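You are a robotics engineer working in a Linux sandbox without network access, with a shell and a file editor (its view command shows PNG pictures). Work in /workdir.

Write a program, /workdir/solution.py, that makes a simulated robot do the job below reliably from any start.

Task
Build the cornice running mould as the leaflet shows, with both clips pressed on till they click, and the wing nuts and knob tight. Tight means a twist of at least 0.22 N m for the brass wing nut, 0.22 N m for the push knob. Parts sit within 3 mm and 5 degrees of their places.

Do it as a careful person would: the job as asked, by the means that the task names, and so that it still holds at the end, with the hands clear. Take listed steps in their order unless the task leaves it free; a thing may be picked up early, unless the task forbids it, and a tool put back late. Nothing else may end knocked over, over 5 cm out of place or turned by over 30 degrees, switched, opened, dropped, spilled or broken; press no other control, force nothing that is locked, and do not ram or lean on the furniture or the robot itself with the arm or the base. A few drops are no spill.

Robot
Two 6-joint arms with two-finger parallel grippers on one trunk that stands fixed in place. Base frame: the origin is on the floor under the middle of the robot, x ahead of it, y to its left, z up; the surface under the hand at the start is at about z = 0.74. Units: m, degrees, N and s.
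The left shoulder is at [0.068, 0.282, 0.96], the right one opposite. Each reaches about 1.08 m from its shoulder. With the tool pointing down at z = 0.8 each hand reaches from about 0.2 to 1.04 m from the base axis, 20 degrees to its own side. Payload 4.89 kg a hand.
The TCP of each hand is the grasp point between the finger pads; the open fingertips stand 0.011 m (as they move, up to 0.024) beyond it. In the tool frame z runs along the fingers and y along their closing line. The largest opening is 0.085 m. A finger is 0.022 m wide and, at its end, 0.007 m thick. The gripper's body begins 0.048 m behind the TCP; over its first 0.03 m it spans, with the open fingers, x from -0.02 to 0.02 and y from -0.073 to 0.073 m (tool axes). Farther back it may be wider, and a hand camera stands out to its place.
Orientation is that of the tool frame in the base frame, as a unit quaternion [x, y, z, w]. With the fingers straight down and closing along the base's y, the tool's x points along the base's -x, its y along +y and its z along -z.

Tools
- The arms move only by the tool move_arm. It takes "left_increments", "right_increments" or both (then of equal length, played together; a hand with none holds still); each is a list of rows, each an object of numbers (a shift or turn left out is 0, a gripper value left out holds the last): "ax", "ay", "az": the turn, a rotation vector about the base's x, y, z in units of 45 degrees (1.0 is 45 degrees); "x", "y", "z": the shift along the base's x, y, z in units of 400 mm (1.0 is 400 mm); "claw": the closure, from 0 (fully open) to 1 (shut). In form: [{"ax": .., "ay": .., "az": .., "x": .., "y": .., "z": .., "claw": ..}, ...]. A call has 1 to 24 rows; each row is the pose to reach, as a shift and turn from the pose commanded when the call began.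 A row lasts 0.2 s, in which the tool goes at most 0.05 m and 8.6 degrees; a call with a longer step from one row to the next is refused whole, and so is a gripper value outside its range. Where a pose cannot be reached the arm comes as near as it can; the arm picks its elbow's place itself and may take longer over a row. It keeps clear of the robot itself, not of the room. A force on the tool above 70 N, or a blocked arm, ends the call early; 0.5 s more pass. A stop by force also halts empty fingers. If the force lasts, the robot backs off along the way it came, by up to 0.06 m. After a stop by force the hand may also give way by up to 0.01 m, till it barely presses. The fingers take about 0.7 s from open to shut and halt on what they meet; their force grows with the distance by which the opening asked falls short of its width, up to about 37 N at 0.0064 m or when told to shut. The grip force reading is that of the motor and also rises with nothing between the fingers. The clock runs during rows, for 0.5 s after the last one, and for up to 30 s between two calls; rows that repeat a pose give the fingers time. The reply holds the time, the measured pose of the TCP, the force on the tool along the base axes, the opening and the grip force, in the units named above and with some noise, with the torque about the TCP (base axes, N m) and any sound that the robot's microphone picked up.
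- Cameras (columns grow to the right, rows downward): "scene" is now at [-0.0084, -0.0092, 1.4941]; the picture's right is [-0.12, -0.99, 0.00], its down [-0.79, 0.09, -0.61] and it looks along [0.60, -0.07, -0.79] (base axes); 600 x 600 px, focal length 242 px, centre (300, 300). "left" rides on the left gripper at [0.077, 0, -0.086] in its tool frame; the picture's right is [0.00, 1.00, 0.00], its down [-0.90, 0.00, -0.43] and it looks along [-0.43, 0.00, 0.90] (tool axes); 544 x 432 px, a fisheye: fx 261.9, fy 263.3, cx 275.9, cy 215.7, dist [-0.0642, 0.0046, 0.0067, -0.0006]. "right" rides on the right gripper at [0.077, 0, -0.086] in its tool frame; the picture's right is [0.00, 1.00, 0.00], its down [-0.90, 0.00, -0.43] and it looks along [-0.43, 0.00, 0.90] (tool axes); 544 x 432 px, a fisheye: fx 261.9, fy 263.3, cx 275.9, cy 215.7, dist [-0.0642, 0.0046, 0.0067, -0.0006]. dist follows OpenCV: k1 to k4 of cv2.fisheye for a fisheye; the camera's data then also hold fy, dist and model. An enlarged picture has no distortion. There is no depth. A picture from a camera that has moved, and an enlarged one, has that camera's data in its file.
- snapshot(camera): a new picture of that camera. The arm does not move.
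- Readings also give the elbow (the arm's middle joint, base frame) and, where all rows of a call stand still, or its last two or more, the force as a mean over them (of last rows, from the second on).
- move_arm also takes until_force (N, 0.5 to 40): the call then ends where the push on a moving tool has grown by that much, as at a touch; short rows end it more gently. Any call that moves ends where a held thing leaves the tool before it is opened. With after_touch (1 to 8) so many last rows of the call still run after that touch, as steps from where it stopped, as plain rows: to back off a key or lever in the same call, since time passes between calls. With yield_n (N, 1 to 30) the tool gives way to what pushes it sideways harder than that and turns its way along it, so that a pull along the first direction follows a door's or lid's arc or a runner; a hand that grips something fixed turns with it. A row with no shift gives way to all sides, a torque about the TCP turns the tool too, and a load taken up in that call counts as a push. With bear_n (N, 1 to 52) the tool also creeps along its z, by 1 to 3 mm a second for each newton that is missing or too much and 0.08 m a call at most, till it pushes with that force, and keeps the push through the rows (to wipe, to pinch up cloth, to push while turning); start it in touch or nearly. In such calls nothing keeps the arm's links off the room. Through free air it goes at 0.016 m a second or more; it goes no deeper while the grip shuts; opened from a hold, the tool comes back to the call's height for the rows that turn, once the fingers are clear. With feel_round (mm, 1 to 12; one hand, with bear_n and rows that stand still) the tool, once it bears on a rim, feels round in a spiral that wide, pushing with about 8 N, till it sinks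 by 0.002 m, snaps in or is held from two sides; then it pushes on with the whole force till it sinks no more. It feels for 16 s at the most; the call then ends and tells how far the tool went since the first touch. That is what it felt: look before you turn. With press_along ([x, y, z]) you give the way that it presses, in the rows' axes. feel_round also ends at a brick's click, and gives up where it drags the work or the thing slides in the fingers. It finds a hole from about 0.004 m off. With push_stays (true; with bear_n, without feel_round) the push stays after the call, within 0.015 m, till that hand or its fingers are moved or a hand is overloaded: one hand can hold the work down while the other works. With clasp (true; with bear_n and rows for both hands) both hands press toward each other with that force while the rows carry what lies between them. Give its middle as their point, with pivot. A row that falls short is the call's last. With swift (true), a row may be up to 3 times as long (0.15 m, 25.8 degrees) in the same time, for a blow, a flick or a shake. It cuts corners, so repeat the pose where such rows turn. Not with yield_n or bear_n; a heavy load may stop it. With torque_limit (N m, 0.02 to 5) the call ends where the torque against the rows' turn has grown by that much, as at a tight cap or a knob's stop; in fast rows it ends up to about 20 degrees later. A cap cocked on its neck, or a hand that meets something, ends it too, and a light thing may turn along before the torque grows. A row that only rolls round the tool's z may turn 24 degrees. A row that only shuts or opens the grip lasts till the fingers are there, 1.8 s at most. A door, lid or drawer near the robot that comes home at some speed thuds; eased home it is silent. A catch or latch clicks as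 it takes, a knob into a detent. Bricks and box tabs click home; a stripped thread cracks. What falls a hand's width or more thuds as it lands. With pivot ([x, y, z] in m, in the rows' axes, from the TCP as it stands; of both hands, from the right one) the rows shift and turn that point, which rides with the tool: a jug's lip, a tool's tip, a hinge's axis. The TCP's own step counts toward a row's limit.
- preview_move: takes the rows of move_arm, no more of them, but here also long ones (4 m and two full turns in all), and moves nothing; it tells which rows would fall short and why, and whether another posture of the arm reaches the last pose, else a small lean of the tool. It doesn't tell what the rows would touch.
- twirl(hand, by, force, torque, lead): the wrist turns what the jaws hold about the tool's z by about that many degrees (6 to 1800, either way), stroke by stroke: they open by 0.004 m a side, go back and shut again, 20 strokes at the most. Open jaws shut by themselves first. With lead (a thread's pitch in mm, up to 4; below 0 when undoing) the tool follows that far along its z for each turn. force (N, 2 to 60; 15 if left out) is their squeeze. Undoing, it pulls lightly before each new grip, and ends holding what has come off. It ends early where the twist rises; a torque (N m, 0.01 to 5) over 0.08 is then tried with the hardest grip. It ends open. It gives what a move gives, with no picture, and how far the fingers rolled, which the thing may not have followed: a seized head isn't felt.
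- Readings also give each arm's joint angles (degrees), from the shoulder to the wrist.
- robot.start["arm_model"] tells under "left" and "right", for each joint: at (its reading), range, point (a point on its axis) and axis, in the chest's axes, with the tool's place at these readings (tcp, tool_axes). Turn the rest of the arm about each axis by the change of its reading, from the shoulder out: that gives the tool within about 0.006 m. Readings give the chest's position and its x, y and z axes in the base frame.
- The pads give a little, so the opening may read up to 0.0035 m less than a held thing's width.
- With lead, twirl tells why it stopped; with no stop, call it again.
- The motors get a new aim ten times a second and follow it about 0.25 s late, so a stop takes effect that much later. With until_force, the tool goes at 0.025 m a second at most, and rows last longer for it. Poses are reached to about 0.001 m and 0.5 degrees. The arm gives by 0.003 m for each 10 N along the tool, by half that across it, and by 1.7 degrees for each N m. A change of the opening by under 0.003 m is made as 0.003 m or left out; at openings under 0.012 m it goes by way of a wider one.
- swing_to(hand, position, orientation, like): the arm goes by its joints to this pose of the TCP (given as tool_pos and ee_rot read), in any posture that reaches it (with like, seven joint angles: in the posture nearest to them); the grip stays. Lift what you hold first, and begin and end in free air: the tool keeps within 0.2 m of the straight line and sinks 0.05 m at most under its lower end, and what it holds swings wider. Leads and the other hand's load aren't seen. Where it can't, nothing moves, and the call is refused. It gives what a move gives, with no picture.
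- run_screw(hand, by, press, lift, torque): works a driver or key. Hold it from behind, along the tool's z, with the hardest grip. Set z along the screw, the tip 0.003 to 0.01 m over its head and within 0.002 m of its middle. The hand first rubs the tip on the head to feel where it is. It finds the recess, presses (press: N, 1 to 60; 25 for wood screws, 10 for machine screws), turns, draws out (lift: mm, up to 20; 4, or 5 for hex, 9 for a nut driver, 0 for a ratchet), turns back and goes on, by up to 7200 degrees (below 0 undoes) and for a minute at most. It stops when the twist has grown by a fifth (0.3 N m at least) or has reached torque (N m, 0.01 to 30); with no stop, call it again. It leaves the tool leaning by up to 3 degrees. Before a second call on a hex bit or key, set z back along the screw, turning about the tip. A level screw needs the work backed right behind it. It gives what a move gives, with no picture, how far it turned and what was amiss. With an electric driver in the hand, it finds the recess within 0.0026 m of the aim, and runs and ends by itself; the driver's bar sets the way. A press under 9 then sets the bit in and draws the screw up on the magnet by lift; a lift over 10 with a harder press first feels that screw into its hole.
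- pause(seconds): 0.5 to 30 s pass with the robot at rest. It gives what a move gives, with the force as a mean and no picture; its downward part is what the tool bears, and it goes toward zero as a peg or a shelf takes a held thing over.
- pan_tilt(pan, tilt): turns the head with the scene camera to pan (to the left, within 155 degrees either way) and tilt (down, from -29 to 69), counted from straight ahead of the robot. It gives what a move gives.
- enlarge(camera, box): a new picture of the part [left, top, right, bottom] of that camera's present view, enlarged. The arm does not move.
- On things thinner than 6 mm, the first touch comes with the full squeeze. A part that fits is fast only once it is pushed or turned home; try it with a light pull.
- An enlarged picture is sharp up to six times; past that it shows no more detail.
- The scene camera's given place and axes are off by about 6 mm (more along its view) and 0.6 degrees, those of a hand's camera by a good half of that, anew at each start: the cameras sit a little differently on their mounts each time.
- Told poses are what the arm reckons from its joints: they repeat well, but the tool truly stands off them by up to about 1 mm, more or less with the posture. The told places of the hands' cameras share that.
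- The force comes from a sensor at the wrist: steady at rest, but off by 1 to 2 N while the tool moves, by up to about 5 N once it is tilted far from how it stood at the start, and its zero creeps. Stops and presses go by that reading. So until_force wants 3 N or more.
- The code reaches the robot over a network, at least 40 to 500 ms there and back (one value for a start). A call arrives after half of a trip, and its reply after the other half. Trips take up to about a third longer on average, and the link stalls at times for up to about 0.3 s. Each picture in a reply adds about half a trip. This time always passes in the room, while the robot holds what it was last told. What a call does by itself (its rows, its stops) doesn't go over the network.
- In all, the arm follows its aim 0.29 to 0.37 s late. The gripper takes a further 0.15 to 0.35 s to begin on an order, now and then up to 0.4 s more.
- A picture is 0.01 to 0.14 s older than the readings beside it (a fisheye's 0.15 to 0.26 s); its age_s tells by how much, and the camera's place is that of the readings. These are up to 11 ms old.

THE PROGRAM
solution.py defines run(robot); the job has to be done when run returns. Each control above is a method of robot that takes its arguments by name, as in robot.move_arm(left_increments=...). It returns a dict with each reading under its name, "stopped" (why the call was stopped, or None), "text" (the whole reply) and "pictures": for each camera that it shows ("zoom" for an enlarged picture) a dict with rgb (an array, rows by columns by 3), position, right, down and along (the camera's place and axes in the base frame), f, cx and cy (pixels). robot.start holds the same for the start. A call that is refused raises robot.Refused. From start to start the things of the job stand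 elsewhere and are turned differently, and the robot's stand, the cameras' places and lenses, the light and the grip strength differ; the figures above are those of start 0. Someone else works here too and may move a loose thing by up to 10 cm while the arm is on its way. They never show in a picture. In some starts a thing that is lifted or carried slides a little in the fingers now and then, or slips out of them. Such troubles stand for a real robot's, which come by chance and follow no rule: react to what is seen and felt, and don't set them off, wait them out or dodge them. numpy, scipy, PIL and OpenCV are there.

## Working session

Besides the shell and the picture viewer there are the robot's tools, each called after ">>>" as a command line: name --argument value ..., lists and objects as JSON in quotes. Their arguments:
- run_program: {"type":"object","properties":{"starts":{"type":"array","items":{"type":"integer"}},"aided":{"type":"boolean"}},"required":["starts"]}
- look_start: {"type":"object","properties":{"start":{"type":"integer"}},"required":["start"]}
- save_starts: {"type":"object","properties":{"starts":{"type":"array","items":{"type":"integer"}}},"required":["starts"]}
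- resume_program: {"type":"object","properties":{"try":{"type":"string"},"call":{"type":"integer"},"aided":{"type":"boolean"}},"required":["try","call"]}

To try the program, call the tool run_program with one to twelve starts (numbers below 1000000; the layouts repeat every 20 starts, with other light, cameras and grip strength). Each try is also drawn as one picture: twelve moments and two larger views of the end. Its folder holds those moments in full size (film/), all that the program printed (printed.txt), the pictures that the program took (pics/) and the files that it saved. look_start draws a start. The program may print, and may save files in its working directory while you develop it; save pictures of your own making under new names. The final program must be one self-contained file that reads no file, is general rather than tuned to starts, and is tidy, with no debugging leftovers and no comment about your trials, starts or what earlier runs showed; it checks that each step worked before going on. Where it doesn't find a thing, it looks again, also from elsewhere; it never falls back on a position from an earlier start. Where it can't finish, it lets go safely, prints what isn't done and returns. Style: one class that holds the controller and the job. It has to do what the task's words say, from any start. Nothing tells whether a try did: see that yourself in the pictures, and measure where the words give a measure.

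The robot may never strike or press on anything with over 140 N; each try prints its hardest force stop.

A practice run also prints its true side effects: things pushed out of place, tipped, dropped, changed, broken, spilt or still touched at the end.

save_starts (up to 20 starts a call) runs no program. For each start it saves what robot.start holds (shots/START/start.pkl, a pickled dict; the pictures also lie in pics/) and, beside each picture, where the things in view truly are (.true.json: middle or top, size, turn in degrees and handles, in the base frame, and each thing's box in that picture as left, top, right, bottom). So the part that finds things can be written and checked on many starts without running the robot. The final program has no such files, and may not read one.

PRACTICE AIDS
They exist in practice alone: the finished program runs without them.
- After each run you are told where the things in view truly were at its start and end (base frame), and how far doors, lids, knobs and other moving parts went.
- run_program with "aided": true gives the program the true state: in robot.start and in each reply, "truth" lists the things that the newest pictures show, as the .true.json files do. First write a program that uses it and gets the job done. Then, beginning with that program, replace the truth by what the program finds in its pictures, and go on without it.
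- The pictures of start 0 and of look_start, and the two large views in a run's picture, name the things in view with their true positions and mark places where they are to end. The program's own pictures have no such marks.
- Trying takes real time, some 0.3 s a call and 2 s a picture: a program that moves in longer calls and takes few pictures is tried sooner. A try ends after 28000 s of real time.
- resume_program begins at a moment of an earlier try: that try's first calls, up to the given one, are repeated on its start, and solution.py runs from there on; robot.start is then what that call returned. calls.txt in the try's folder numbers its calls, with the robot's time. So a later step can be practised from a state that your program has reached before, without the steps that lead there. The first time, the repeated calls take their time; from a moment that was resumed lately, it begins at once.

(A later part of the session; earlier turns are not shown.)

```bash
cd /workdir && cat src/e_room.py src/f_motion.py
```

```text
# ---------------------------------------------------------------------------- room on the bench

def clutter_map(views, known):
    """A cautious guess at the height of whatever is neither bare bench nor a known thing.

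    Such things show by their colour or, in the enlarged views, by edges that are no shadows.
    """
    bare, edged = np.zeros((2, *GRID.shape[:2]), bool)
    for view in views:
        red, green, blue = cv2.split(cv2.blur(view.rgb, (3, 3)) / bench_colour(view))
        warmth, brightness = (red + 0.1) / (blue + 0.1), np.maximum(red, green)
        plain = (warmth > 0.55) & (warmth < 1.5) & (brightness > 0.3) & (brightness < 1.6)
        unknown = silhouette(view, known, 5) == 0
        bare |= on_grid(view, plain | ~unknown, GRID) > 0.5
        if view is not views[-1]:
            edged |= on_grid(view, cv2.dilate(edge_maps(view).max(0) * unknown, disc(2)), GRID) > 155
    taken = cv2.morphologyEx(np.uint8(~bare), cv2.MORPH_OPEN, disc(5)) | edged
    taken = cv2.morphologyEx(taken * (GRID[..., 0] > BENCH_FRONT + 25), cv2.MORPH_CLOSE, disc(3))
    apart, solid = room_in(relief(known)), np.zeros_like(taken)
    for outline in cv2.findContours(taken, cv2.RETR_EXTERNAL, cv2.CHAIN_APPROX_NONE)[0]:
        size = 2 * CELL * cv2.minEnclosingCircle(outline)[1]
        if size > 32 and apart[outline[:, 0, 1], outline[:, 0, 0]].max() > 22:
            cv2.fillPoly(solid, [cv2.convexHull(outline) if size < 170 else outline], 1)
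    return np.float32(solid * np.clip(2 * room_in(1 - solid), 70, 280))


def disc(radius):
    return cv2.getStructuringElement(cv2.MORPH_ELLIPSE, (2 * int(radius / CELL) + 1,) * 2)


def room_in(heights):
    """How far each cell lies from the nearest one that is taken."""
    return CELL * ndimage.distance_transform_edt(heights == 0)


def cells(points):
    """The rows and columns of the bench's grid under some points."""
    index = ((points[..., :2] - GRID[0, 0, :2]) / CELL).round().astype(np.int32)
    return index[..., 0].clip(0, GRID.shape[0] - 1), index[..., 1].clip(0, GRID.shape[1] - 1)


def relief(things):
    """The heights of some (shape, pose) things over the bench."""
    heights = np.zeros(GRID.shape[:2], np.float32)
    solids = [apply(pose, corners) for form, pose in things for corners in form.solids]
    for corners in sorted(solids, key=lambda corners: corners[:, 2].max()):
        outline = cv2.convexHull(np.column_stack(cells(corners)[::-1]))
        cv2.fillConvexPoly(heights, outline, max(corners[:, 2].max() - BENCH, 1))
    return heights


def headroom(heights, points):
    """How far the lowest of some points stays over each of a stack of height maps."""
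    return (points[:, 2] - BENCH - heights[(..., *cells(points))]).min(-1)


def footprint(form, pose=np.eye(4)):
    """Points on the bench under a shape's edges."""
    points = apply(pose, form.edges[:, 0]) * (1, 1, 0)
    return np.unique((points / 5).round(), axis=0) * 5


def in_the_way(part, sites):
    """For each of some sites of the mould, whether a loose part lies where it is to be built."""
    if part.pose is None or part.kind.name in PLATES:
        return np.zeros(len(sites), bool)
    points = footprint(part.form, part.pose) + (BENCH + 1) * Z
    local = np.einsum("sji,spj->spi", sites[:, :3, :3], points - sites[:, None, :3, 3])
    faces = ZONE.planes[part.kind.name != "cheek block"]
    return (local @ faces[:, :3].T + faces[:, 3]).max(2).min(1) < 0


def grips_of(kind):
    """The (cost, tool's pose in the part's frame, width) of each way to take a kind of part.

    Slanting pads hold best by their lower corners; to turn a part over they take it by their ends.
    """
    for rank, (point, across, width) in enumerate(kind.grips):
        for side, tilt in itertools.product((0, 180), range(-180, 180, 15)):
            tips = (shift(*point) @ turn(across) @ turn(Z, side) @ DOWN @ turn(Y, tilt)
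                    @ shift(z=-fingertip(width)))
            slant = abs(np.sin(np.radians(2 * tilt)))
            yield 0.3 * (rank + slant), tips @ shift(z=9 - 6.5 * slant), width
            if 15 < abs(tilt) < 50:
                yield 0.3 * rank, tips @ shift(4.6 * np.sign(tilt), 0, 6.4), width


def between(start, end, stride, swing=8.0):
    """Poses in a straight line from one pose to another, without the first."""
    way, spin = end[:3, 3] - start[:3, 3], turn_between(start, end)
    count = int(max(length(way) / stride, length(spin) / swing) + 0.999) or 1
    axes = shift(*-start[:3, 3]) @ start
    return [shift(*start[:3, 3] + way * share) @ turn(spin, share) @ axes
            for share in np.arange(1, count + 1) / count]


def steps(start, end, stride):
    """Evenly spaced numbers from one to another, without the first."""
    return np.linspace(start, end, int(abs(end - start) / stride) + 2)[1:]


def thinned(path, stride):
    """Poses along a path, after its first, that each lie one row's way from the one before."""
    dense = [pose for start, end in zip(path, path[1:]) for pose in between(start, end, 8, 2)]
    kept = [path[0]]
    for pose, following in zip(dense, dense[1:]):
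        if (length(following[:3, 3] - kept[-1][:3, 3]) > stride
                or length(turn_between(kept[-1], following)) > 8):
            kept.append(pose)
    return kept[1:] + [path[-1]]


def grip_at(cost, pose, grip, width, maps):
    """One end of a carry, with the opening that suits it and a cost for slant and crowding.

    The height maps are three of the known things and two of the rest, with growing margins.
    """
    tool, choices = pose @ grip, []
    shut = headroom(maps, apply(tool, hand_points(round(width))))
    for opening, extra in (min(width + 22, FULL_OPENING), 0), (width + 9, 0.5), (width + 4, 5):
        room = np.minimum(shut, headroom(maps, apply(tool, hand_points(round(opening)))))
        overlap = np.maximum(-room[3:], 0) @ (1 / 20, 1 / 50)
        choices.append((extra + overlap + (room < -2) @ np.array([100, 3, 1, 2.5, 0.5]), opening))
    crowding, opening = min(choices)
    return SimpleNamespace(cost=cost + crowding + lean(tool @ DOWN) / 20, pose=pose, tool=tool,
                           opening=opening)


def pushes(form, pose, heights):
    """The ways to set the shut fingertips behind a thing and push it, each with its cost."""
    corners, middle, outline = apply(pose, form.corners), apply(pose, form.middle), footprint(form, pose)
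    floor = max(corners[:, 2].min(), BENCH)
    around = cv2.dilate(heights, disc(2))
    at_first = cv2.dilate(np.maximum(heights, relief([(form, pose)])), disc(2))
    room = room_in(heights > floor - BENCH + 0.5)
    for angle in range(0, 360, 15):
        way = turn(Z, angle)[:3, 0]
        rooms = np.array([room[cells(outline + way * far)].min() for far in range(0, 41, 10)])
        if rooms[-1] <= rooms[0]:
            continue
        for gap, yaw, tilt in itertools.product((13, 22), range(0, 360, 30), (0, 25, -25)):
            behind = middle + way * (((corners - middle) @ way).min() - gap)
            tool = (shift(*behind[:2], floor + 3 + abs(tilt) / 5) @ turn(Z, angle + yaw) @ DOWN
                    @ turn(Y, tilt) @ shift(z=-fingertip(0)))
            points = apply(tool, hand_points(0))
            if headroom(at_first, points) > 0 and all(headroom(around, points + way * far) > 0
                                                      for far in steps(0, gap + 35, 15)):
                cost = sum(20 / (3 + rooms)) + (yaw % 90 > 0) + abs(tilt) / 20
                yield SimpleNamespace(cost=cost, tool=tool, way=way * (gap + 35))


def same_grip(first, second):
    """Whether two poses of the tool put the fingers in much the same place."""
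    alike = abs((first[:3, :3] * second[:3, :3]).sum(0)).min() > 0.95
    return alike and difference(first, second)[0] < 10


# ---------------------------------------------------------------------------- the controller

SIDES = {"left": 1, "right": -1}
DITHER = ((0, 0), (0, 0), (1.2, 0), (-1.2, 0), (0, 1.2), (0, -1.2))
SEATED = 1.8  # how far above its place a part may be felt and still count as home
PRESS = 22.0  # N, on a clip
TWIST = 0.33  # N m, on the wing nuts and the knob
STROKE = 155.0  # how far the wrist rolls to either side
LEAD = 2.0  # the hand's advance for a turn: the thread's pitch and a light push
NUTS = {"wing nut": 27.8, "knob": 47.0}  # the TCP's heights over their seats


class MouldBuilder:
    """Holds the robot and what is known of the bench, and does the job.

    A step that goes wrong raises RuntimeError; the hands then let go and it is tried afresh.
    """

    def __init__(self, robot):
        self.robot = robot
        self.reading = robot.start
        chest = shift(*1000 * np.array(robot.start["chest position"]))
        chest[:3, :3] = np.array(robot.start["chest axes"]).T
        self.arms = {hand: make_arm(robot.start["arm_model"][hand], chest) for hand in HANDS}
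        self.aim = {hand: self.tool(hand) for hand in HANDS}
        self.hand = HANDS[0]
        self.mounts = {camera: np.eye(4) for camera in (*HANDS, "scene")}
        self.parts = [SimpleNamespace(kind=kind, form=kind.form, pose=None, seat=None, last=None,
                                      snags=[], turned=0)
                      for kind in KINDS.values() for _ in range(kind.count)]
        self.slipper, self.stock = self.parts[:2]
        self.held = self.hold = self.width = self.sunk = self.origin = self.spin = self.site = None
        self.seat, self.rack, self.balks, self.sounds, self.mould_lost = SEATS[0], [], [], "", False
        self.clutter = np.float32(np.clip(2 * (GRID[..., 0] - 600), 0, 280))

    # ------------------------------------------------------------------------ moving

    def call(self, control, **arguments):
        reply = getattr(self.robot, control)(**arguments)
        self.sounds += str(reply.get("heard", ""))
        if "left_tool_pos" in reply:
            self.reading = reply
            if self.held:
                self.shift_part(self.held, self.tool() @ self.hold)
        return reply

    def tool(self, hand=None):
        hand = hand or self.hand
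        pose = shift(*1000 * np.array(self.reading[hand + "_tool_pos"]))
        pose[:3, :3] = Rotation.from_quat(self.reading[hand + "_ee_rot"]).as_matrix()
        return pose

    def opening(self):
        return 1000 * self.reading[self.hand + "_opening"]

    def twist(self):
        """The torque on the hand about the upright, against a clockwise turn."""
        return self.reading[self.hand + "_moment"][2]

    def roll(self, pose):
        """How far the wrist is rolled from its middle in a pose, clockwise as seen from behind."""
        arm = self.arms[self.hand]
        angles = solve_arm(arm, pose, -10)
        return 0.0 if angles is None else angles[5] * np.sign(arm.axes[5] @ arm.tool[:3, 2])

    def rows(self, poses, opening=None):
        aim, rows, spin = self.aim[self.hand], [], np.zeros(3)
        for pose in poses:
            short = turn_between(aim, pose)
            spin = min(short, short - 360 * unit(short), key=lambda way: length(way - spin))
            values = *(pose[:3, 3] - aim[:3, 3]) / 400, *spin / 45
            rows.append(dict(zip(("x", "y", "z", "ax", "ay", "az"), map(float, values))))
            if opening is not None:
                rows[-1]["claw"] = float(np.clip(1 - opening / FULL_OPENING, 0, 1))
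        return {self.hand + "_increments": rows}

    def play(self, poses, opening=None, **options):
        """Takes the working hand through some poses. Tells whether it was stopped on the way."""
        for first in range(0, len(poses), 22):
            rows = poses[first:first + 22]
            stopped = self.call("move_arm", **self.rows(rows, opening), **options)["stopped"]
            self.track(rows[-1], bool(stopped))
            if stopped:
                return True
        return False

    def track(self, aim, cut_short):
        """Keeps count of the pose that the arm is told to hold, which its next rows start from."""
        tool = self.tool()
        if cut_short:
            aim = shift(z=tool[2, 3] - aim[2, 3]) @ aim
        miss, twist = tool[:3, 3] - aim[:3, 3], turn_between(aim, tool)
        loaded = not cut_short and length(np.array(self.reading[self.hand + "_wrist_force"])) > 6
        share = 0 if loaded else 1 if length(miss) > 3 or length(twist) > 2 else 0.3
        self.aim[self.hand] = nudge(shift(*aim[:3, 3]), share * np.append(miss, twist)) @ aim

    def move(self, goal, stride=20, opening=None):
        self.follow(between(self.aim[self.hand], goal, stride), opening)

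    def follow(self, poses, opening=None):
        """Goes through free air and comes to rest."""
        stopped = self.play(poses + poses[-1:], opening)
        self.check_grip()
        if stopped or length(self.tool()[:3, 3] - poses[-1][:3, 3]) > 8:
            self.balks.append((self.hand, poses[-1][:2, 3]))
            raise RuntimeError("the arm did not get through")

    def feel(self, goal, force=4.0, stride=2.0):
        """Goes straight on till the hand meets something. Gives the way that was left to go."""
        self.play(between(self.aim[self.hand], goal, stride), until_force=force)
        self.check_grip()
        return length(self.tool()[:3, 3] - goal[:3, 3])

    def check_grip(self):
        part, opening = self.held, self.opening()
        if part and (opening < min(self.width - 2, 2)
                     or "left the tool" in str(self.reading["stopped"])):
            self.held = None
            self.lose(part)
            raise RuntimeError(f"the {part.kind.name} slipped out of the fingers")
        if part and abs(opening - self.width) > 5:
            self.width = opening
            raise RuntimeError(f"the {part.kind.name} has turned in the fingers")

    def route(self, start, goal):
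        """Poses close together from one to another, as the joints would turn evenly."""
        arm = self.arms[self.hand]
        first, last = solve_arm(arm, start, -4), solve_arm(arm, goal, -4)
        if first is None or last is None:
            return [start] + between(start, goal, 10, 3)
        count = int(max(abs(last - first).max() / 2.5, length(goal[:3, 3] - start[:3, 3]) / 10))
        return [start] + [forward(arm, angles)[0]
                          for angles in np.linspace(first, last, count + 2)[1:-1]] + [goal]

    def travel(self, goal, opening=None):
        """Goes up, across no higher than needed, and straight down to a pose."""
        widths = self.opening(), self.opening() if opening is None else opening
        points = np.vstack([hand_points(round(width)) for width in widths])
        if self.held:
            points = np.vstack([points, apply(self.hold, self.held.form.edges[:, 0])])
        heights = cv2.dilate(self.heights(self.held), disc(12))
        route = self.route(self.aim[self.hand], goal)
        levels = [pose[2, 3] + max(0, 20 - headroom(heights, apply(pose, points))) for pose in route]
        levels = ndimage.maximum_filter1d(levels, 5)
        levels = np.minimum(np.maximum.accumulate(levels), np.maximum.accumulate(levels[::-1])[::-1])
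        raised = [shift(z=level - pose[2, 3]) @ pose for level, pose in zip(levels, route)]
        stride = 30 if self.held else 45
        across = thinned(raised, stride) + between(raised[-1], goal, 25)
        if opening is None:
            return self.follow(between(route[0], raised[0], 20) + across)
        if raised[0][2, 3] > route[0][2, 3] + 8:
            self.play(between(route[0], raised[0], 30))
        self.follow(across + [goal] * (5 - len(across)), opening)

    def use(self, hand):
        """Works on with the given hand, with the other one out of its way."""
        self.hand = HANDS[hand == HANDS[0]]
        parking = shift(640, 450 * SIDES[self.hand], 1150) @ DOWN
        if length(self.tool()[:3, 3] - parking[:3, 3]) > 20:
            self.travel(parking)
        self.hand = hand

    def stand_back(self):
        """Lifts both hands out of the head camera's view of the bench."""
        for self.hand in self.hand, HANDS[self.hand == HANDS[0]]:
            self.travel(shift(560, 170 * SIDES[self.hand], 1130) @ DOWN)
```

```bash
cd /workdir && cat src/g_looking.py
```

```text
    # ------------------------------------------------------------------------ looking

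    def things(self, *without):
        """The (shape, pose) of all that is known to stand on the bench."""
        return self.rack + [(part.form, part.pose) for part in self.parts if part.pose is not None
                            and not any(part is other for other in without)]

    def heights(self, *without):
        return np.maximum(self.clutter, relief(self.things(*without)))

    def loose_parts(self):
        return [part for part in self.parts[1:] if not part.seat and part is not self.held]

    def fitted_parts(self):
        return [part for part in self.parts if part.seat]

    def view_of(self, picture, camera):
        view = moved_view(make_view(picture, camera), self.mounts[camera])
        if camera == self.hand:
            view.covers = [(hand_cover(round(self.opening())), self.tool())]
        return view

    def look(self, camera=None):
        camera = camera or self.hand
        return self.view_of(self.call("snapshot", camera=camera)["pictures"][camera], camera)

    def zoom(self, view, point, width):
        """An enlarged view of what lies around a point."""
        whole = np.array(view.rgb.shape[1::-1])
        size = width * view.focal[0] / ((point - view.pose[:3, 3]) @ view.pose[:3, 2])
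        size = int(np.clip(size, 90, 400))
        left, top = np.clip(project(view, point) - size / 2, 0, whole - size).astype(int).tolist()
        reply = self.call("enlarge", camera=view.camera, box=[left, top, left + size, top + size])
        return self.view_of(reply["pictures"]["zoom"], view.camera)

    def look_at(self, part):
        """The hand camera's whole view, and an enlarged one of a part."""
        view = self.look()
        return [view, self.zoom(view, apply(part.pose, part.form.middle), 2 * part.form.radius + 50)]

    def overview(self):
        self.stand_back()
        view = self.look("scene")
        return [self.zoom(view, np.array([400, y, BENCH]), 560) for y in (300, 0, -300)] + [view]

    def look_down(self, x, y, roll=0):
        """A hand's view of a place on the bench."""
        self.use(HANDS[int(y < 0)] if abs(y) > 100 else self.hand)
        base = self.arms[self.hand].points[0, :2]
        way = np.clip((x, y), (TRUNK, -420), (570, 420)) - base
        above = on_bench(*base + unit(way) * max(length(way), 320), heading(way) + roll)
        self.travel(self.clear_of_things(shift(z=170 if roll else 210) @ above @ DOWN,
                                         FULL_OPENING), FULL_OPENING)
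        return self.look()

    def sweep(self):
        """Views of the whole bench from close by, one after the other."""
        for side in -1, 1:
            for x, y in (360, 330), (330, 110), (520, 110), (540, 360):
                yield [self.look_down(x, y * side)]

    def outlooks(self, part):
        """Groups of views: of where a part was last, of the whole bench, and from close by."""
        if part.last is not None:
            yield [self.look_down(*part.last[:2] + (30, 0))]
        yield self.overview()[:3]
        yield from self.sweep()

    def lose(self, part):
        part.last, part.pose, part.seat = apply(part.pose, part.form.middle), None, None

    def sightings(self, view, kind, fallen):
        """Where a kind of part shows: upright or, once fallen, any way up and on the mould too."""
        found = self.zinc_sightings(view) if kind.name == "zinc profile" else []
        if found and not fallen:
            return found
        colours = colour_map(view, kind.colour) * (1 - silhouette(view, view.covers, 1))
        if kind.name == "slipper":
            return [(score, green_end_ahead(view, pose))
                    for score, pose in sightings(view, kind, kind.rests, colours, ())]
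        known = self.things()[len(self.rack):]
        colours *= 1 - silhouette(view, [thing for thing in known if thing[0] is kind.form], 1)
        rests = kind.lies if fallen or "pillar" in kind.name else kind.rests[:1]
        found += sightings(view, kind, rests, colours * (1 - silhouette(view, known, 1)), known)
        if fallen and self.site is not None and self.slipper.pose is not None:
            found += self.sightings_on_mould(view, kind, colours, known)
        return found

    def sightings_on_mould(self, view, kind, colours, known):
        """Where a kind of part shows on the slipper, on a cheek block or over its own seat."""
        boards = [(20, silhouette(view, known[:1]), silhouette(view, known[1:] + view.covers, 1))]
        boards += [(60, silhouette(view, [(part.form, part.pose)]), silhouette(view, view.covers))
                   for part in self.fitted_parts() if part.kind.name == "cheek block"]
        found = []
        for level, board, hidden in boards:
            if (board > hidden).any():
                on_it = standing_out(view, board > hidden) * (cv2.dilate(board, disc(20)) > hidden)
                found += sightings(view, kind, [shift(z=level) @ rest for rest in kind.rests],
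                                   colours * on_it, known[1:])
        for rise in (0, 8, self.seat.rise) * (kind.name == self.seat.name):
            poses = [self.seat_pose(self.seat) @ shift(z=rise) @ spin for spin in self.seat.spins]
            found.append(rated(view, kind.form, poses, 4, colours, known))
        return found

    def zinc_sightings(self, view):
        """The zinc has the bench's colour: it is sought by its edges alone, along the rack."""
        slots = [at for form, at in self.things() if form is RACK or form is self.stock.form][:1]
        form, found = SHAPES["zinc profile"], []
        for slot, aside in itertools.product(slots, (-120, -90, -60, -30, 30, 60, 90, 120)):
            pose = best_match(view, form, [slot @ shift(aside)], 16)
            result = fit([view], form, pose, FLAT_PLAY, self.things(), 2, mount_play=MOUNT_PLAY)
            found.append((result.support * min(1, result.count / 100), result.pose))
        return found

    def likely_places(self, views, kind, fallen=True):
        """The (score, middle, pose) of the sightings in some views, the best first."""
        places = []
        for score, pose in (found for view in views for found in self.sightings(view, kind, fallen)):
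            middle = apply(pose, kind.form.middle)
            on_clutter = self.site is not None and self.clutter[cells(middle)] > 60
            places.append((score * (0.7 if on_clutter else 1), middle, pose))
        return sorted(places, key=lambda place: -place[0])

    def recognise(self, views, parts):
        """Gives a pose to those of some parts that show clearly. Tells whether all have one."""
        for kind in KINDS.values():
            missing = [part for part in parts if part.kind is kind and part.pose is None]
            for score, middle, pose in self.likely_places(views * bool(missing), kind, False):
                if missing and score > 0.55 and all(gap_to(form, at, [middle])[0] > 8
                                                    for form, at in self.things()
                                                    if form is kind.form):
                    missing.pop().pose = pose
        return all(part.pose is not None for part in parts)

    def examine(self, part, middle, pose):
        """Looks at a likely place of a part from two sides, and keeps the pose that fits best."""
        views = []
        for roll in -45, 45:
            view = self.look_down(*middle[:2], roll)
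            views += [view, self.zoom(view, middle, 2 * part.form.radius + 70)]
        guesses = [guess for _, near, guess in self.likely_places(views[::2], part.kind)
                   if length(near - middle) < 35][:6]
        best = max((measured(views, part.kind, guess, self.things()) for guess in [pose] + guesses),
                   key=evidence)
        if best.support > 0.52 and best.weakest > 0.3:
            part.pose = best.pose

    def search(self, part):
        """Looks for a lost part from ever more sides, and at last examines unlikely places too."""
        places, tried = [], []
        for views in itertools.chain(self.outlooks(part), [[]]):
            places += self.likely_places(views, part.kind)
            least, most = (0.45, 4) if views else (0.25, 8)
            for score, middle, pose in sorted(places, key=lambda place: -place[0]):
                if part is self.slipper:
                    part.pose = pose if score > least + 0.13 else None
                elif score > least and len(tried) < most and all(
                        length(middle - other) > 25 for other in tried):
                    tried.append(middle)
                    self.examine(part, middle, pose)
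                if part.pose is not None:
                    return
        raise RuntimeError(f"the {part.kind.name} is nowhere to be seen")

    def find(self, *parts):
        for part in parts:
            if part.pose is None:
                self.search(part)

    def confirm(self, part, views, reach, least=0.55):
        """Corrects a part's pose by some views, if it shows in them about where it should be."""
        result = fit(views, part.form, part.pose, FLAT_PLAY, self.things(part), reach,
                     mount_play=RANGE_PLAY)
        if result.support > least:
            self.shift_part(part, result.pose)
        return result.support > least

    def shift_part(self, part, pose):
        """Notes a part's new pose; what is fitted to it goes along."""
        change = pose @ inverse(part.pose)
        for other in self.fitted_parts():
            if part is self.slipper or other.seat.base == part.kind.name:
                other.pose = change @ other.pose
        part.pose = pose

    def calibrate(self, hand):
        """Finds how a hand's camera sits on its mount, by rolling the wrist over the slipper."""
        for _ in range(4):
            self.use(hand)
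            x, y = np.clip(self.slipper.pose[:2, 3], (330, -180), (520, 180))
            outward = heading((x, y) - self.arms[hand].points[0, :2]) + 15 * SIDES[hand]
            views, pose, mount = [], self.slipper.pose, np.eye(4)
            for roll in -120, -40, 40, 120:
                self.travel(shift(z=155) @ on_bench(x, y, outward - roll * SIDES[hand]) @ DOWN)
                views.append(self.look())
            for reach in 30, 6, 2:
                result = fit([moved_view(view, mount) for view in views], self.slipper.form, pose,
                             (20, 20, 0, 0, 0, 4), reach=reach, mount_play=(4, 4, 6, 0.5, 0.5, 0.5))
                pose, mount = result.pose, mount @ result.mount
            if result.weakest > 0.5:
                self.slipper.pose, self.mounts[hand] = pose, self.mounts[hand] @ mount
                return
            self.lose(self.slipper)
            self.find(self.slipper)
        raise RuntimeError("the hand cameras could not be checked against the slipper")

    def survey(self):
        """Checks the cameras, finds all parts and maps what else stands on the bench."""
        self.call("pan_tilt", pan=0, tilt=60)
        views = self.overview()
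        self.recognise(views[:3], self.parts)
        self.clutter = clutter_map(views, self.things())
        self.find(self.slipper)
        for hand in HANDS:
            self.calibrate(hand)
        views = self.overview()
        mount = fit(views[:3], self.slipper.form, self.slipper.pose, (0,) * 6,
                    reach=30, mount_play=(7, 7, 10, 0.7, 0.7, 0.7)).mount
        self.mounts["scene"] = self.mounts["scene"] @ mount
        views = [moved_view(view, mount) for view in views]
        for part in self.loose_parts():
            part.pose = None
        for outlook in itertools.chain([views[:3]], self.sweep()):
            if self.recognise(outlook, self.parts):
                break
        self.find(*self.parts)
        slots = [part.pose for part in self.parts if part.kind.name in PLATES]
        self.rack = [(RACK, shift(*slot[:3, 3] - slots[0][:3, 3]) @ slots[0]) for slot in slots]
        past_the_parts = GRID[..., 1] > max(pose[1, 3] for _, pose in self.things())
        self.clutter = np.maximum(clutter_map(views, self.things()), past_the_parts)
```

```bash
cd /workdir && cat src/h_handling.py
```

```text
    # ------------------------------------------------------------------------ choosing a grip

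    def reaches(self, hand, pose, heights):
        """Whether an arm can take a pose with its wrist clear of the robot and all things."""
        arm, wrist = self.arms[hand], apply(pose, -WRIST * Z)[:2]
        ways = {side: length(wrist - self.arms[side].points[0, :2]) for side in HANDS}
        if (ways.pop(hand) > 880 or min(ways.values()) < 325
                or length(wrist) < TRUNK or wrist[1] * SIDES[hand] < -240):
            return False
        angles = solve_arm(arm, pose, 7)
        return angles is not None and headroom(heights, forward(arm, angles)[1][3:5]) > 100

    def easiest(self, hand, ends, heights):
        """Of some ends of a carry, the cheapest one that an arm can reach, with its cost."""
        def cost(end):
            way = end.tool[:3, 3] - self.arms[hand].points[0]
            roll = wrap(heading(-end.tool[:3, 0]) - heading(way))
            balks = sum(side == hand and length(end.tool[:2, 3] - place) < 30
                        for side, place in self.balks)
            return end.cost + (roll / 130) ** 2 + length(way) / 600 + 2 * balks

        return next(((cost(end), end) for end in sorted(ends, key=cost)
                     if end.cost < 50 and self.reaches(hand, end.tool, heights)), (np.inf, None))

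    def handiest(self, ends):
        """The cheapest of some ends that either arm can reach, if any. That arm is put to use."""
        heights = cv2.dilate(self.heights(), disc(60))
        choices = {hand: self.easiest(hand, ends, heights) for hand in HANDS}
        self.use(min(HANDS, key=lambda hand: choices[hand][0] + 0.3 * (hand != self.hand)))
        return choices[self.hand][1]

    def plan(self, part, goals, slant=50, starts=None):
        """Chooses the hand and grip that take a part to one of some (cost, pose) goals.

        It starts from where it lies, or from the best of some (cost, pose) starts.
        """
        ignored = [other for other in self.fitted_parts()
                   if part is self.slipper or other.kind.name == "zinc profile"]
        known = relief(self.things(part, *ignored))
        maps = np.array([cv2.erode(known, disc(2))] + [
            cv2.dilate(heights, disc(margin))
            for heights, margin in itertools.product((known, self.clutter), (2, 10))])
        broad = cv2.dilate(np.maximum(known, self.clutter), disc(60))
        starts = [(cost, pose @ twin) for cost, pose in starts or [(0, part.pose)]
                  for twin in part.kind.twins]
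        options = []
        for cost, grip, width in grips_of(part.kind):
            picks = [start for start in starts if lean(start[1] @ grip @ DOWN) < 50
                     and not any(same_grip(start[1] @ grip, snag) for snag in part.snags)]
            places = [goal for goal in goals if lean(goal[1] @ grip @ DOWN) < slant]
            if picks and places:
                ends = [[grip_at(*end, grip, width, maps) for end in side]
                        for side in (picks, places)]
                for hand in HANDS:
                    (first, pick), (last, place) = (self.easiest(hand, side, broad) for side in ends)
                    options.append(SimpleNamespace(
                        cost=cost + first + last + 0.3 * (hand != self.hand), hand=hand,
                        grip=grip, width=width, pick=pick, place=place))
        for option in sorted(options, key=lambda option: option.cost)[:8]:
            if option.cost < np.inf:
                self.use(option.hand)
                if self.passable(option.pick.tool) and self.passable(option.place.tool):
                    return option
        return None

    def passable(self, goal):
        route = self.route(self.aim[self.hand], shift(z=110) @ goal)
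        poses = route[::-1 - len(route) // 8][::-1] + [goal]
        return "short" not in self.call("preview_move", **self.rows(poses))["text"]

    def spots(self, part, rest):
        """The (cost, pose) of some roomy places on the bench to put a part down."""
        heights = np.maximum(self.heights(part), relief([(ZONE, self.site)]))
        places = GRID[33:215:7, ::7].reshape(-1, 3)
        reach = np.min([length((places - arm.points[0])[:, :2]) for arm in self.arms.values()], 0)
        places = places[(reach > 335) & (abs(places[:, 1]) < 430)]
        room, hemmed_in, goals = room_in(heights), room_in(heights > 45)[cells(places)] < 70, []
        for yaw in range(0, 360, 30):
            free = room[cells(places[:, None] + footprint(part.form, turn(Z, yaw) @ rest))].min(1)
            costs = (60 / np.clip(free - 6, 1, 30) + length(places - part.pose[:3, 3]) / 200
                     + hemmed_in * (2 if part.form.radius < 25 else 0.5))
            goals += [(costs[i], on_bench(*places[i, :2], yaw) @ rest)
                      for i in np.argsort(costs)[:9:4] if free[i] > 8]
        return goals

    def stages(self, part):
        """Goals for a part: upright spots first, then those from which one grip leads on."""
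        onward = self.spots(part, part.kind.rests[0])
        yield onward
        for rest in part.kind.rests[1:]:
            if lean(rest) < lean(part.pose) + 20:
                spots = self.spots(part, rest)
                option = spots and self.plan(part, onward, starts=spots)
                best = [(0, option.pick.pose)] if option else []
                onward = onward + best
                yield best + [(cost + 10, pose) for cost, pose in spots]

    # ------------------------------------------------------------------------ taking and putting

    def fetch(self, part, goals, slant=50):
        """Takes a part so that it can go to one of the goals, by way of the bench if need be.

        goals gives the (cost, pose) goals as things then stand. Returns the goal chosen.
        """
        for _ in range(8):
            self.find(part)
            for other in self.burdens(part):
                self.set_aside(other)
            option = self.plan(part, goals(), slant)
            if option is None:
                self.set_aside(part)
            elif self.take(part, option):
                return option.place
        raise RuntimeError(f"the {part.kind.name} could not be picked up")

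    def neighbours(self, part, gap):
        return [other for other in self.loose_parts() if other is not part
                and other.pose is not None and other.kind.name not in PLATES
                and gap_to(part.form, part.pose, apply(other.pose, other.form.edges[:, 0])).min() < gap]

    def burdens(self, part):
        """The loose parts that may be leaning or standing on a part."""
        top = apply(part.pose, part.form.solids[0])[:, 2].max()
        return [other for other in self.neighbours(part, 4) if other.form.radius < part.form.radius
                and apply(other.pose, other.form.corners)[:, 2].max() > top]

    def set_aside(self, part, crowded_out=False):
        """Puts a part on a free spot, as nearly upright as one grip allows."""
        for _ in range(6 * (part.kind.name not in PLATES)):
            self.find(part)
            for other in self.burdens(part):
                self.set_aside(other)
            options = (self.plan(part, goals) for goals in self.stages(part))
            option = next(filter(None, options), None)
            crowd = self.neighbours(part, 12) or self.neighbours(part, 40)
            if option is None and crowd and not crowded_out:
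                self.set_aside(crowd[0], crowded_out=True)
            elif option is None:
                self.shove(part)
            elif self.take(part, option):
                return self.put_down(option.place)
        part.pose, part.snags = None, []
        raise RuntimeError(f"the {part.kind.name} could not be moved")

    def shove(self, part):
        """Pushes a part that no grip gets at into the open, with the shut fingertips."""
        end = self.handiest(list(pushes(part.form, part.pose, self.heights(part))))
        if end:
            self.travel(shift(z=30) @ end.tool, 0)
            if self.feel(end.tool, 4, 3) < 3:
                self.feel(shift(*end.way) @ end.tool, 4, 4)
            self.move(shift(z=40) @ self.aim[self.hand])
        part.snags = []
        self.lose(part)

    def take(self, part, option):
        """Looks at a part from two sides and grips it, unless it no longer lies as planned."""
        part.pose, pick = option.pick.pose, option.pick.tool
        roll = -35 * np.sign(solve_arm(self.arms[self.hand], pick)[5])
        views = []
        for pose in pick @ shift(z=-110) @ turn(Z, -roll), pick @ shift(z=-55):
            self.travel(self.clear_of_things(pose, option.pick.opening), option.pick.opening)
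            views += self.look_at(part)
        result = measured(views, part.kind, part.pose, self.things(part))
        if result.support < 0.5 or result.weakest < 0.38:
            part.snags.append(pick)
            self.lose(part)
            return False
        self.shift_part(part, result.pose)
        for other in self.neighbours(part, 80):
            self.confirm(other, views[::2], 6, 0.6)
        way, spin = difference(pick, part.pose @ option.grip)
        if way > 5 or spin > 8:
            return False
        pick = part.pose @ option.grip
        lowest = apply(pick, hand_points(round(option.width)))[:, 2].min()
        goal = shift(z=max(0, BENCH + 1.5 - lowest)) @ pick
        above = shift(z=self.tool()[2, 3] - goal[2, 3]) @ goal
        if lean(goal @ DOWN) > 5:
            self.travel(self.clear_of_things(above, option.pick.opening))
        else:
            self.move(above)
        if self.feel(goal, 5, 4) > 2.5:
            part.snags.append(pick)
            raise RuntimeError(f"the fingers met something on the way to the {part.kind.name}")
        self.play([self.aim[self.hand]], 0)
        if not -4 < self.opening() - option.width < 2:
            raise RuntimeError(f"the fingers did not close on the {part.kind.name}")
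        offset = (inverse(self.tool()) @ pick)[:3, 3] * (1, 0, 1)
        self.held, self.hold = part, shift(*offset) @ inverse(option.grip)
        self.width, self.origin, part.snags = option.width, option.pick, []
        self.origin.pose, self.sunk = part.pose, 0.0
        self.feel(shift(z=14) @ self.aim[self.hand], 20, 5)
        return True

    def clear_of_things(self, pose, opening):
        """A pose of the empty hand, raised as far as it takes to be clear of everything."""
        heights = cv2.dilate(self.heights(), disc(8))
        return shift(z=max(0, 8 - headroom(heights, apply(pose, hand_points(round(opening)))))) @ pose

    def watch_hold(self, views):
        """Finds how the held part sits between the pads, where it may have slid down or swung."""
        part, others, frame = self.held, self.things(self.held), self.tool() @ shift(z=15)
        spin = 4 if part.kind.name == "wing nut" else 0.5
        result = fit(views, part.form, part.pose, (1, 0.3, 0.1, 0.1, 0.2, spin), others, 1.5, frame)
        slid = max((fit(views, part.form, shift(z=-drop) @ part.pose, (1, 0.3, 3, 0.1, 2, spin),
                        others, 2, frame) for drop in range(-4, 25, 4)),
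                   key=lambda result: result.support)
        slid = fit(views, part.form, slid.pose, (1, 0.3, 2, 0.1, 2, spin), others, 1, frame)
        was, now = (pose @ inverse(part.pose) @ frame for pose in (result.pose, slid.pose))
        way, swing = difference(was, now)
        sunk = self.sunk + was[2, 3] - now[2, 3]
        if slid.support > result.support + 0.06 and sunk > -1 and (way > 1.5 or swing > 2.2):
            result, self.sunk = slid, sunk
        if result.support > 0.4:
            self.hold = inverse(self.tool()) @ result.pose
            self.shift_part(part, result.pose)

    def put_down(self, end):
        """Lowers the held part till the bench bears it, and lets go."""
        clear = 75 if self.held.kind.name in PLATES else 25
        self.travel(shift(z=clear) @ end.pose @ inverse(self.hold))
        self.watch_hold([self.look()])
        goal = end.pose @ inverse(self.hold)
        self.move(shift(z=clear) @ goal)
        if self.feel(shift(z=6) @ goal, 4, 4) < 2:
            self.feel(shift(z=-8) @ goal, 4, 1.3)
        part = self.held
        self.release(end.opening)
        self.shift_part(part, end.pose)

    def release(self, opening):
        self.held = None
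        self.play([self.aim[self.hand]], opening)

    def let_go(self):
        """Puts back what is held, opens the fingers and lifts the hand clear."""
        try:
            if self.held:
                self.put_down(self.origin)
        except (RuntimeError, self.robot.Refused):
            if self.held:
                self.play(between(self.aim[self.hand], shift(z=-250) @ self.aim[self.hand], 4),
                          until_force=4)
        self.release(min(self.opening() + 10, FULL_OPENING))
        self.play(between(self.aim[self.hand], shift(z=70) @ self.aim[self.hand], 15))

    # ------------------------------------------------------------------------ setting out

    def choose_site(self):
        """The slipper's pose with room for the whole mould that takes the fewest moves."""
        sites = np.array([self.slipper.pose] + [on_bench(*site) for site in itertools.product(
            range(250, 480, 15), range(-180, 240, 15), range(-180, 1, 15))])

        def spread(points):
            return np.einsum("sij,pj->spi", sites[:, :3, :3], points) + sites[:, None, :3, 3]

        outline = spread(np.vstack([footprint(self.slipper.form), footprint(self.stock.form),
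                                    [(0, 52, 0), (0, -52, 0), (25, 190, 0)]]))
        room = room_in(np.maximum(self.clutter, relief(self.rack)))[cells(outline)].min(1)
        room = np.minimum(room, outline[..., 0].min(1) - BENCH_FRONT)
        costs = 20 / np.clip(room - 4, 0.1, 25) + 1.3 * (np.arange(len(sites)) > 0)
        studs = spread([(-STUD_X, 0, 0), (STUD_X, 0, 0), (0, 170, 0)])
        for arm in self.arms.values():
            ways = (studs - arm.points[0])[..., :2]
            costs += 0.1 * np.maximum(abs(length(ways) - 580).max(1) - 240, 0)
            costs += 20 * ((unit(ways[:, 2]) * sites[:, :2, 1]).sum(1) < -0.8)
        costs += 0.1 * np.maximum(abs(studs[..., 1]).max(1) - 225, 0)
        for part in self.loose_parts():
            costs += in_the_way(part, sites) * (1.5 if part.kind.name == "brace" else 1)
        return sites[(costs - 0.3 * sites[:, 0, 1]).argmin()]

    def clear_site(self, wanted=None):
        """Moves the loose parts out of the mould's way, but for the kind that is wanted next."""
        self.find(*self.loose_parts())
        for part in sorted(self.loose_parts(), key=lambda part: -part.form.corners[:, 2].max()):
            if part.kind.name != wanted and in_the_way(part, self.site[None])[0]:
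                self.set_aside(part)

    def set_out(self):
        """Makes room for the mould and lays the slipper there."""
        self.find(*self.parts)
        self.site = self.choose_site()
        self.clear_site()
        if max(difference(self.slipper.pose, self.site)) > 5:
            self.put_down(self.fetch(self.slipper, lambda: [(0, self.site)]))
```

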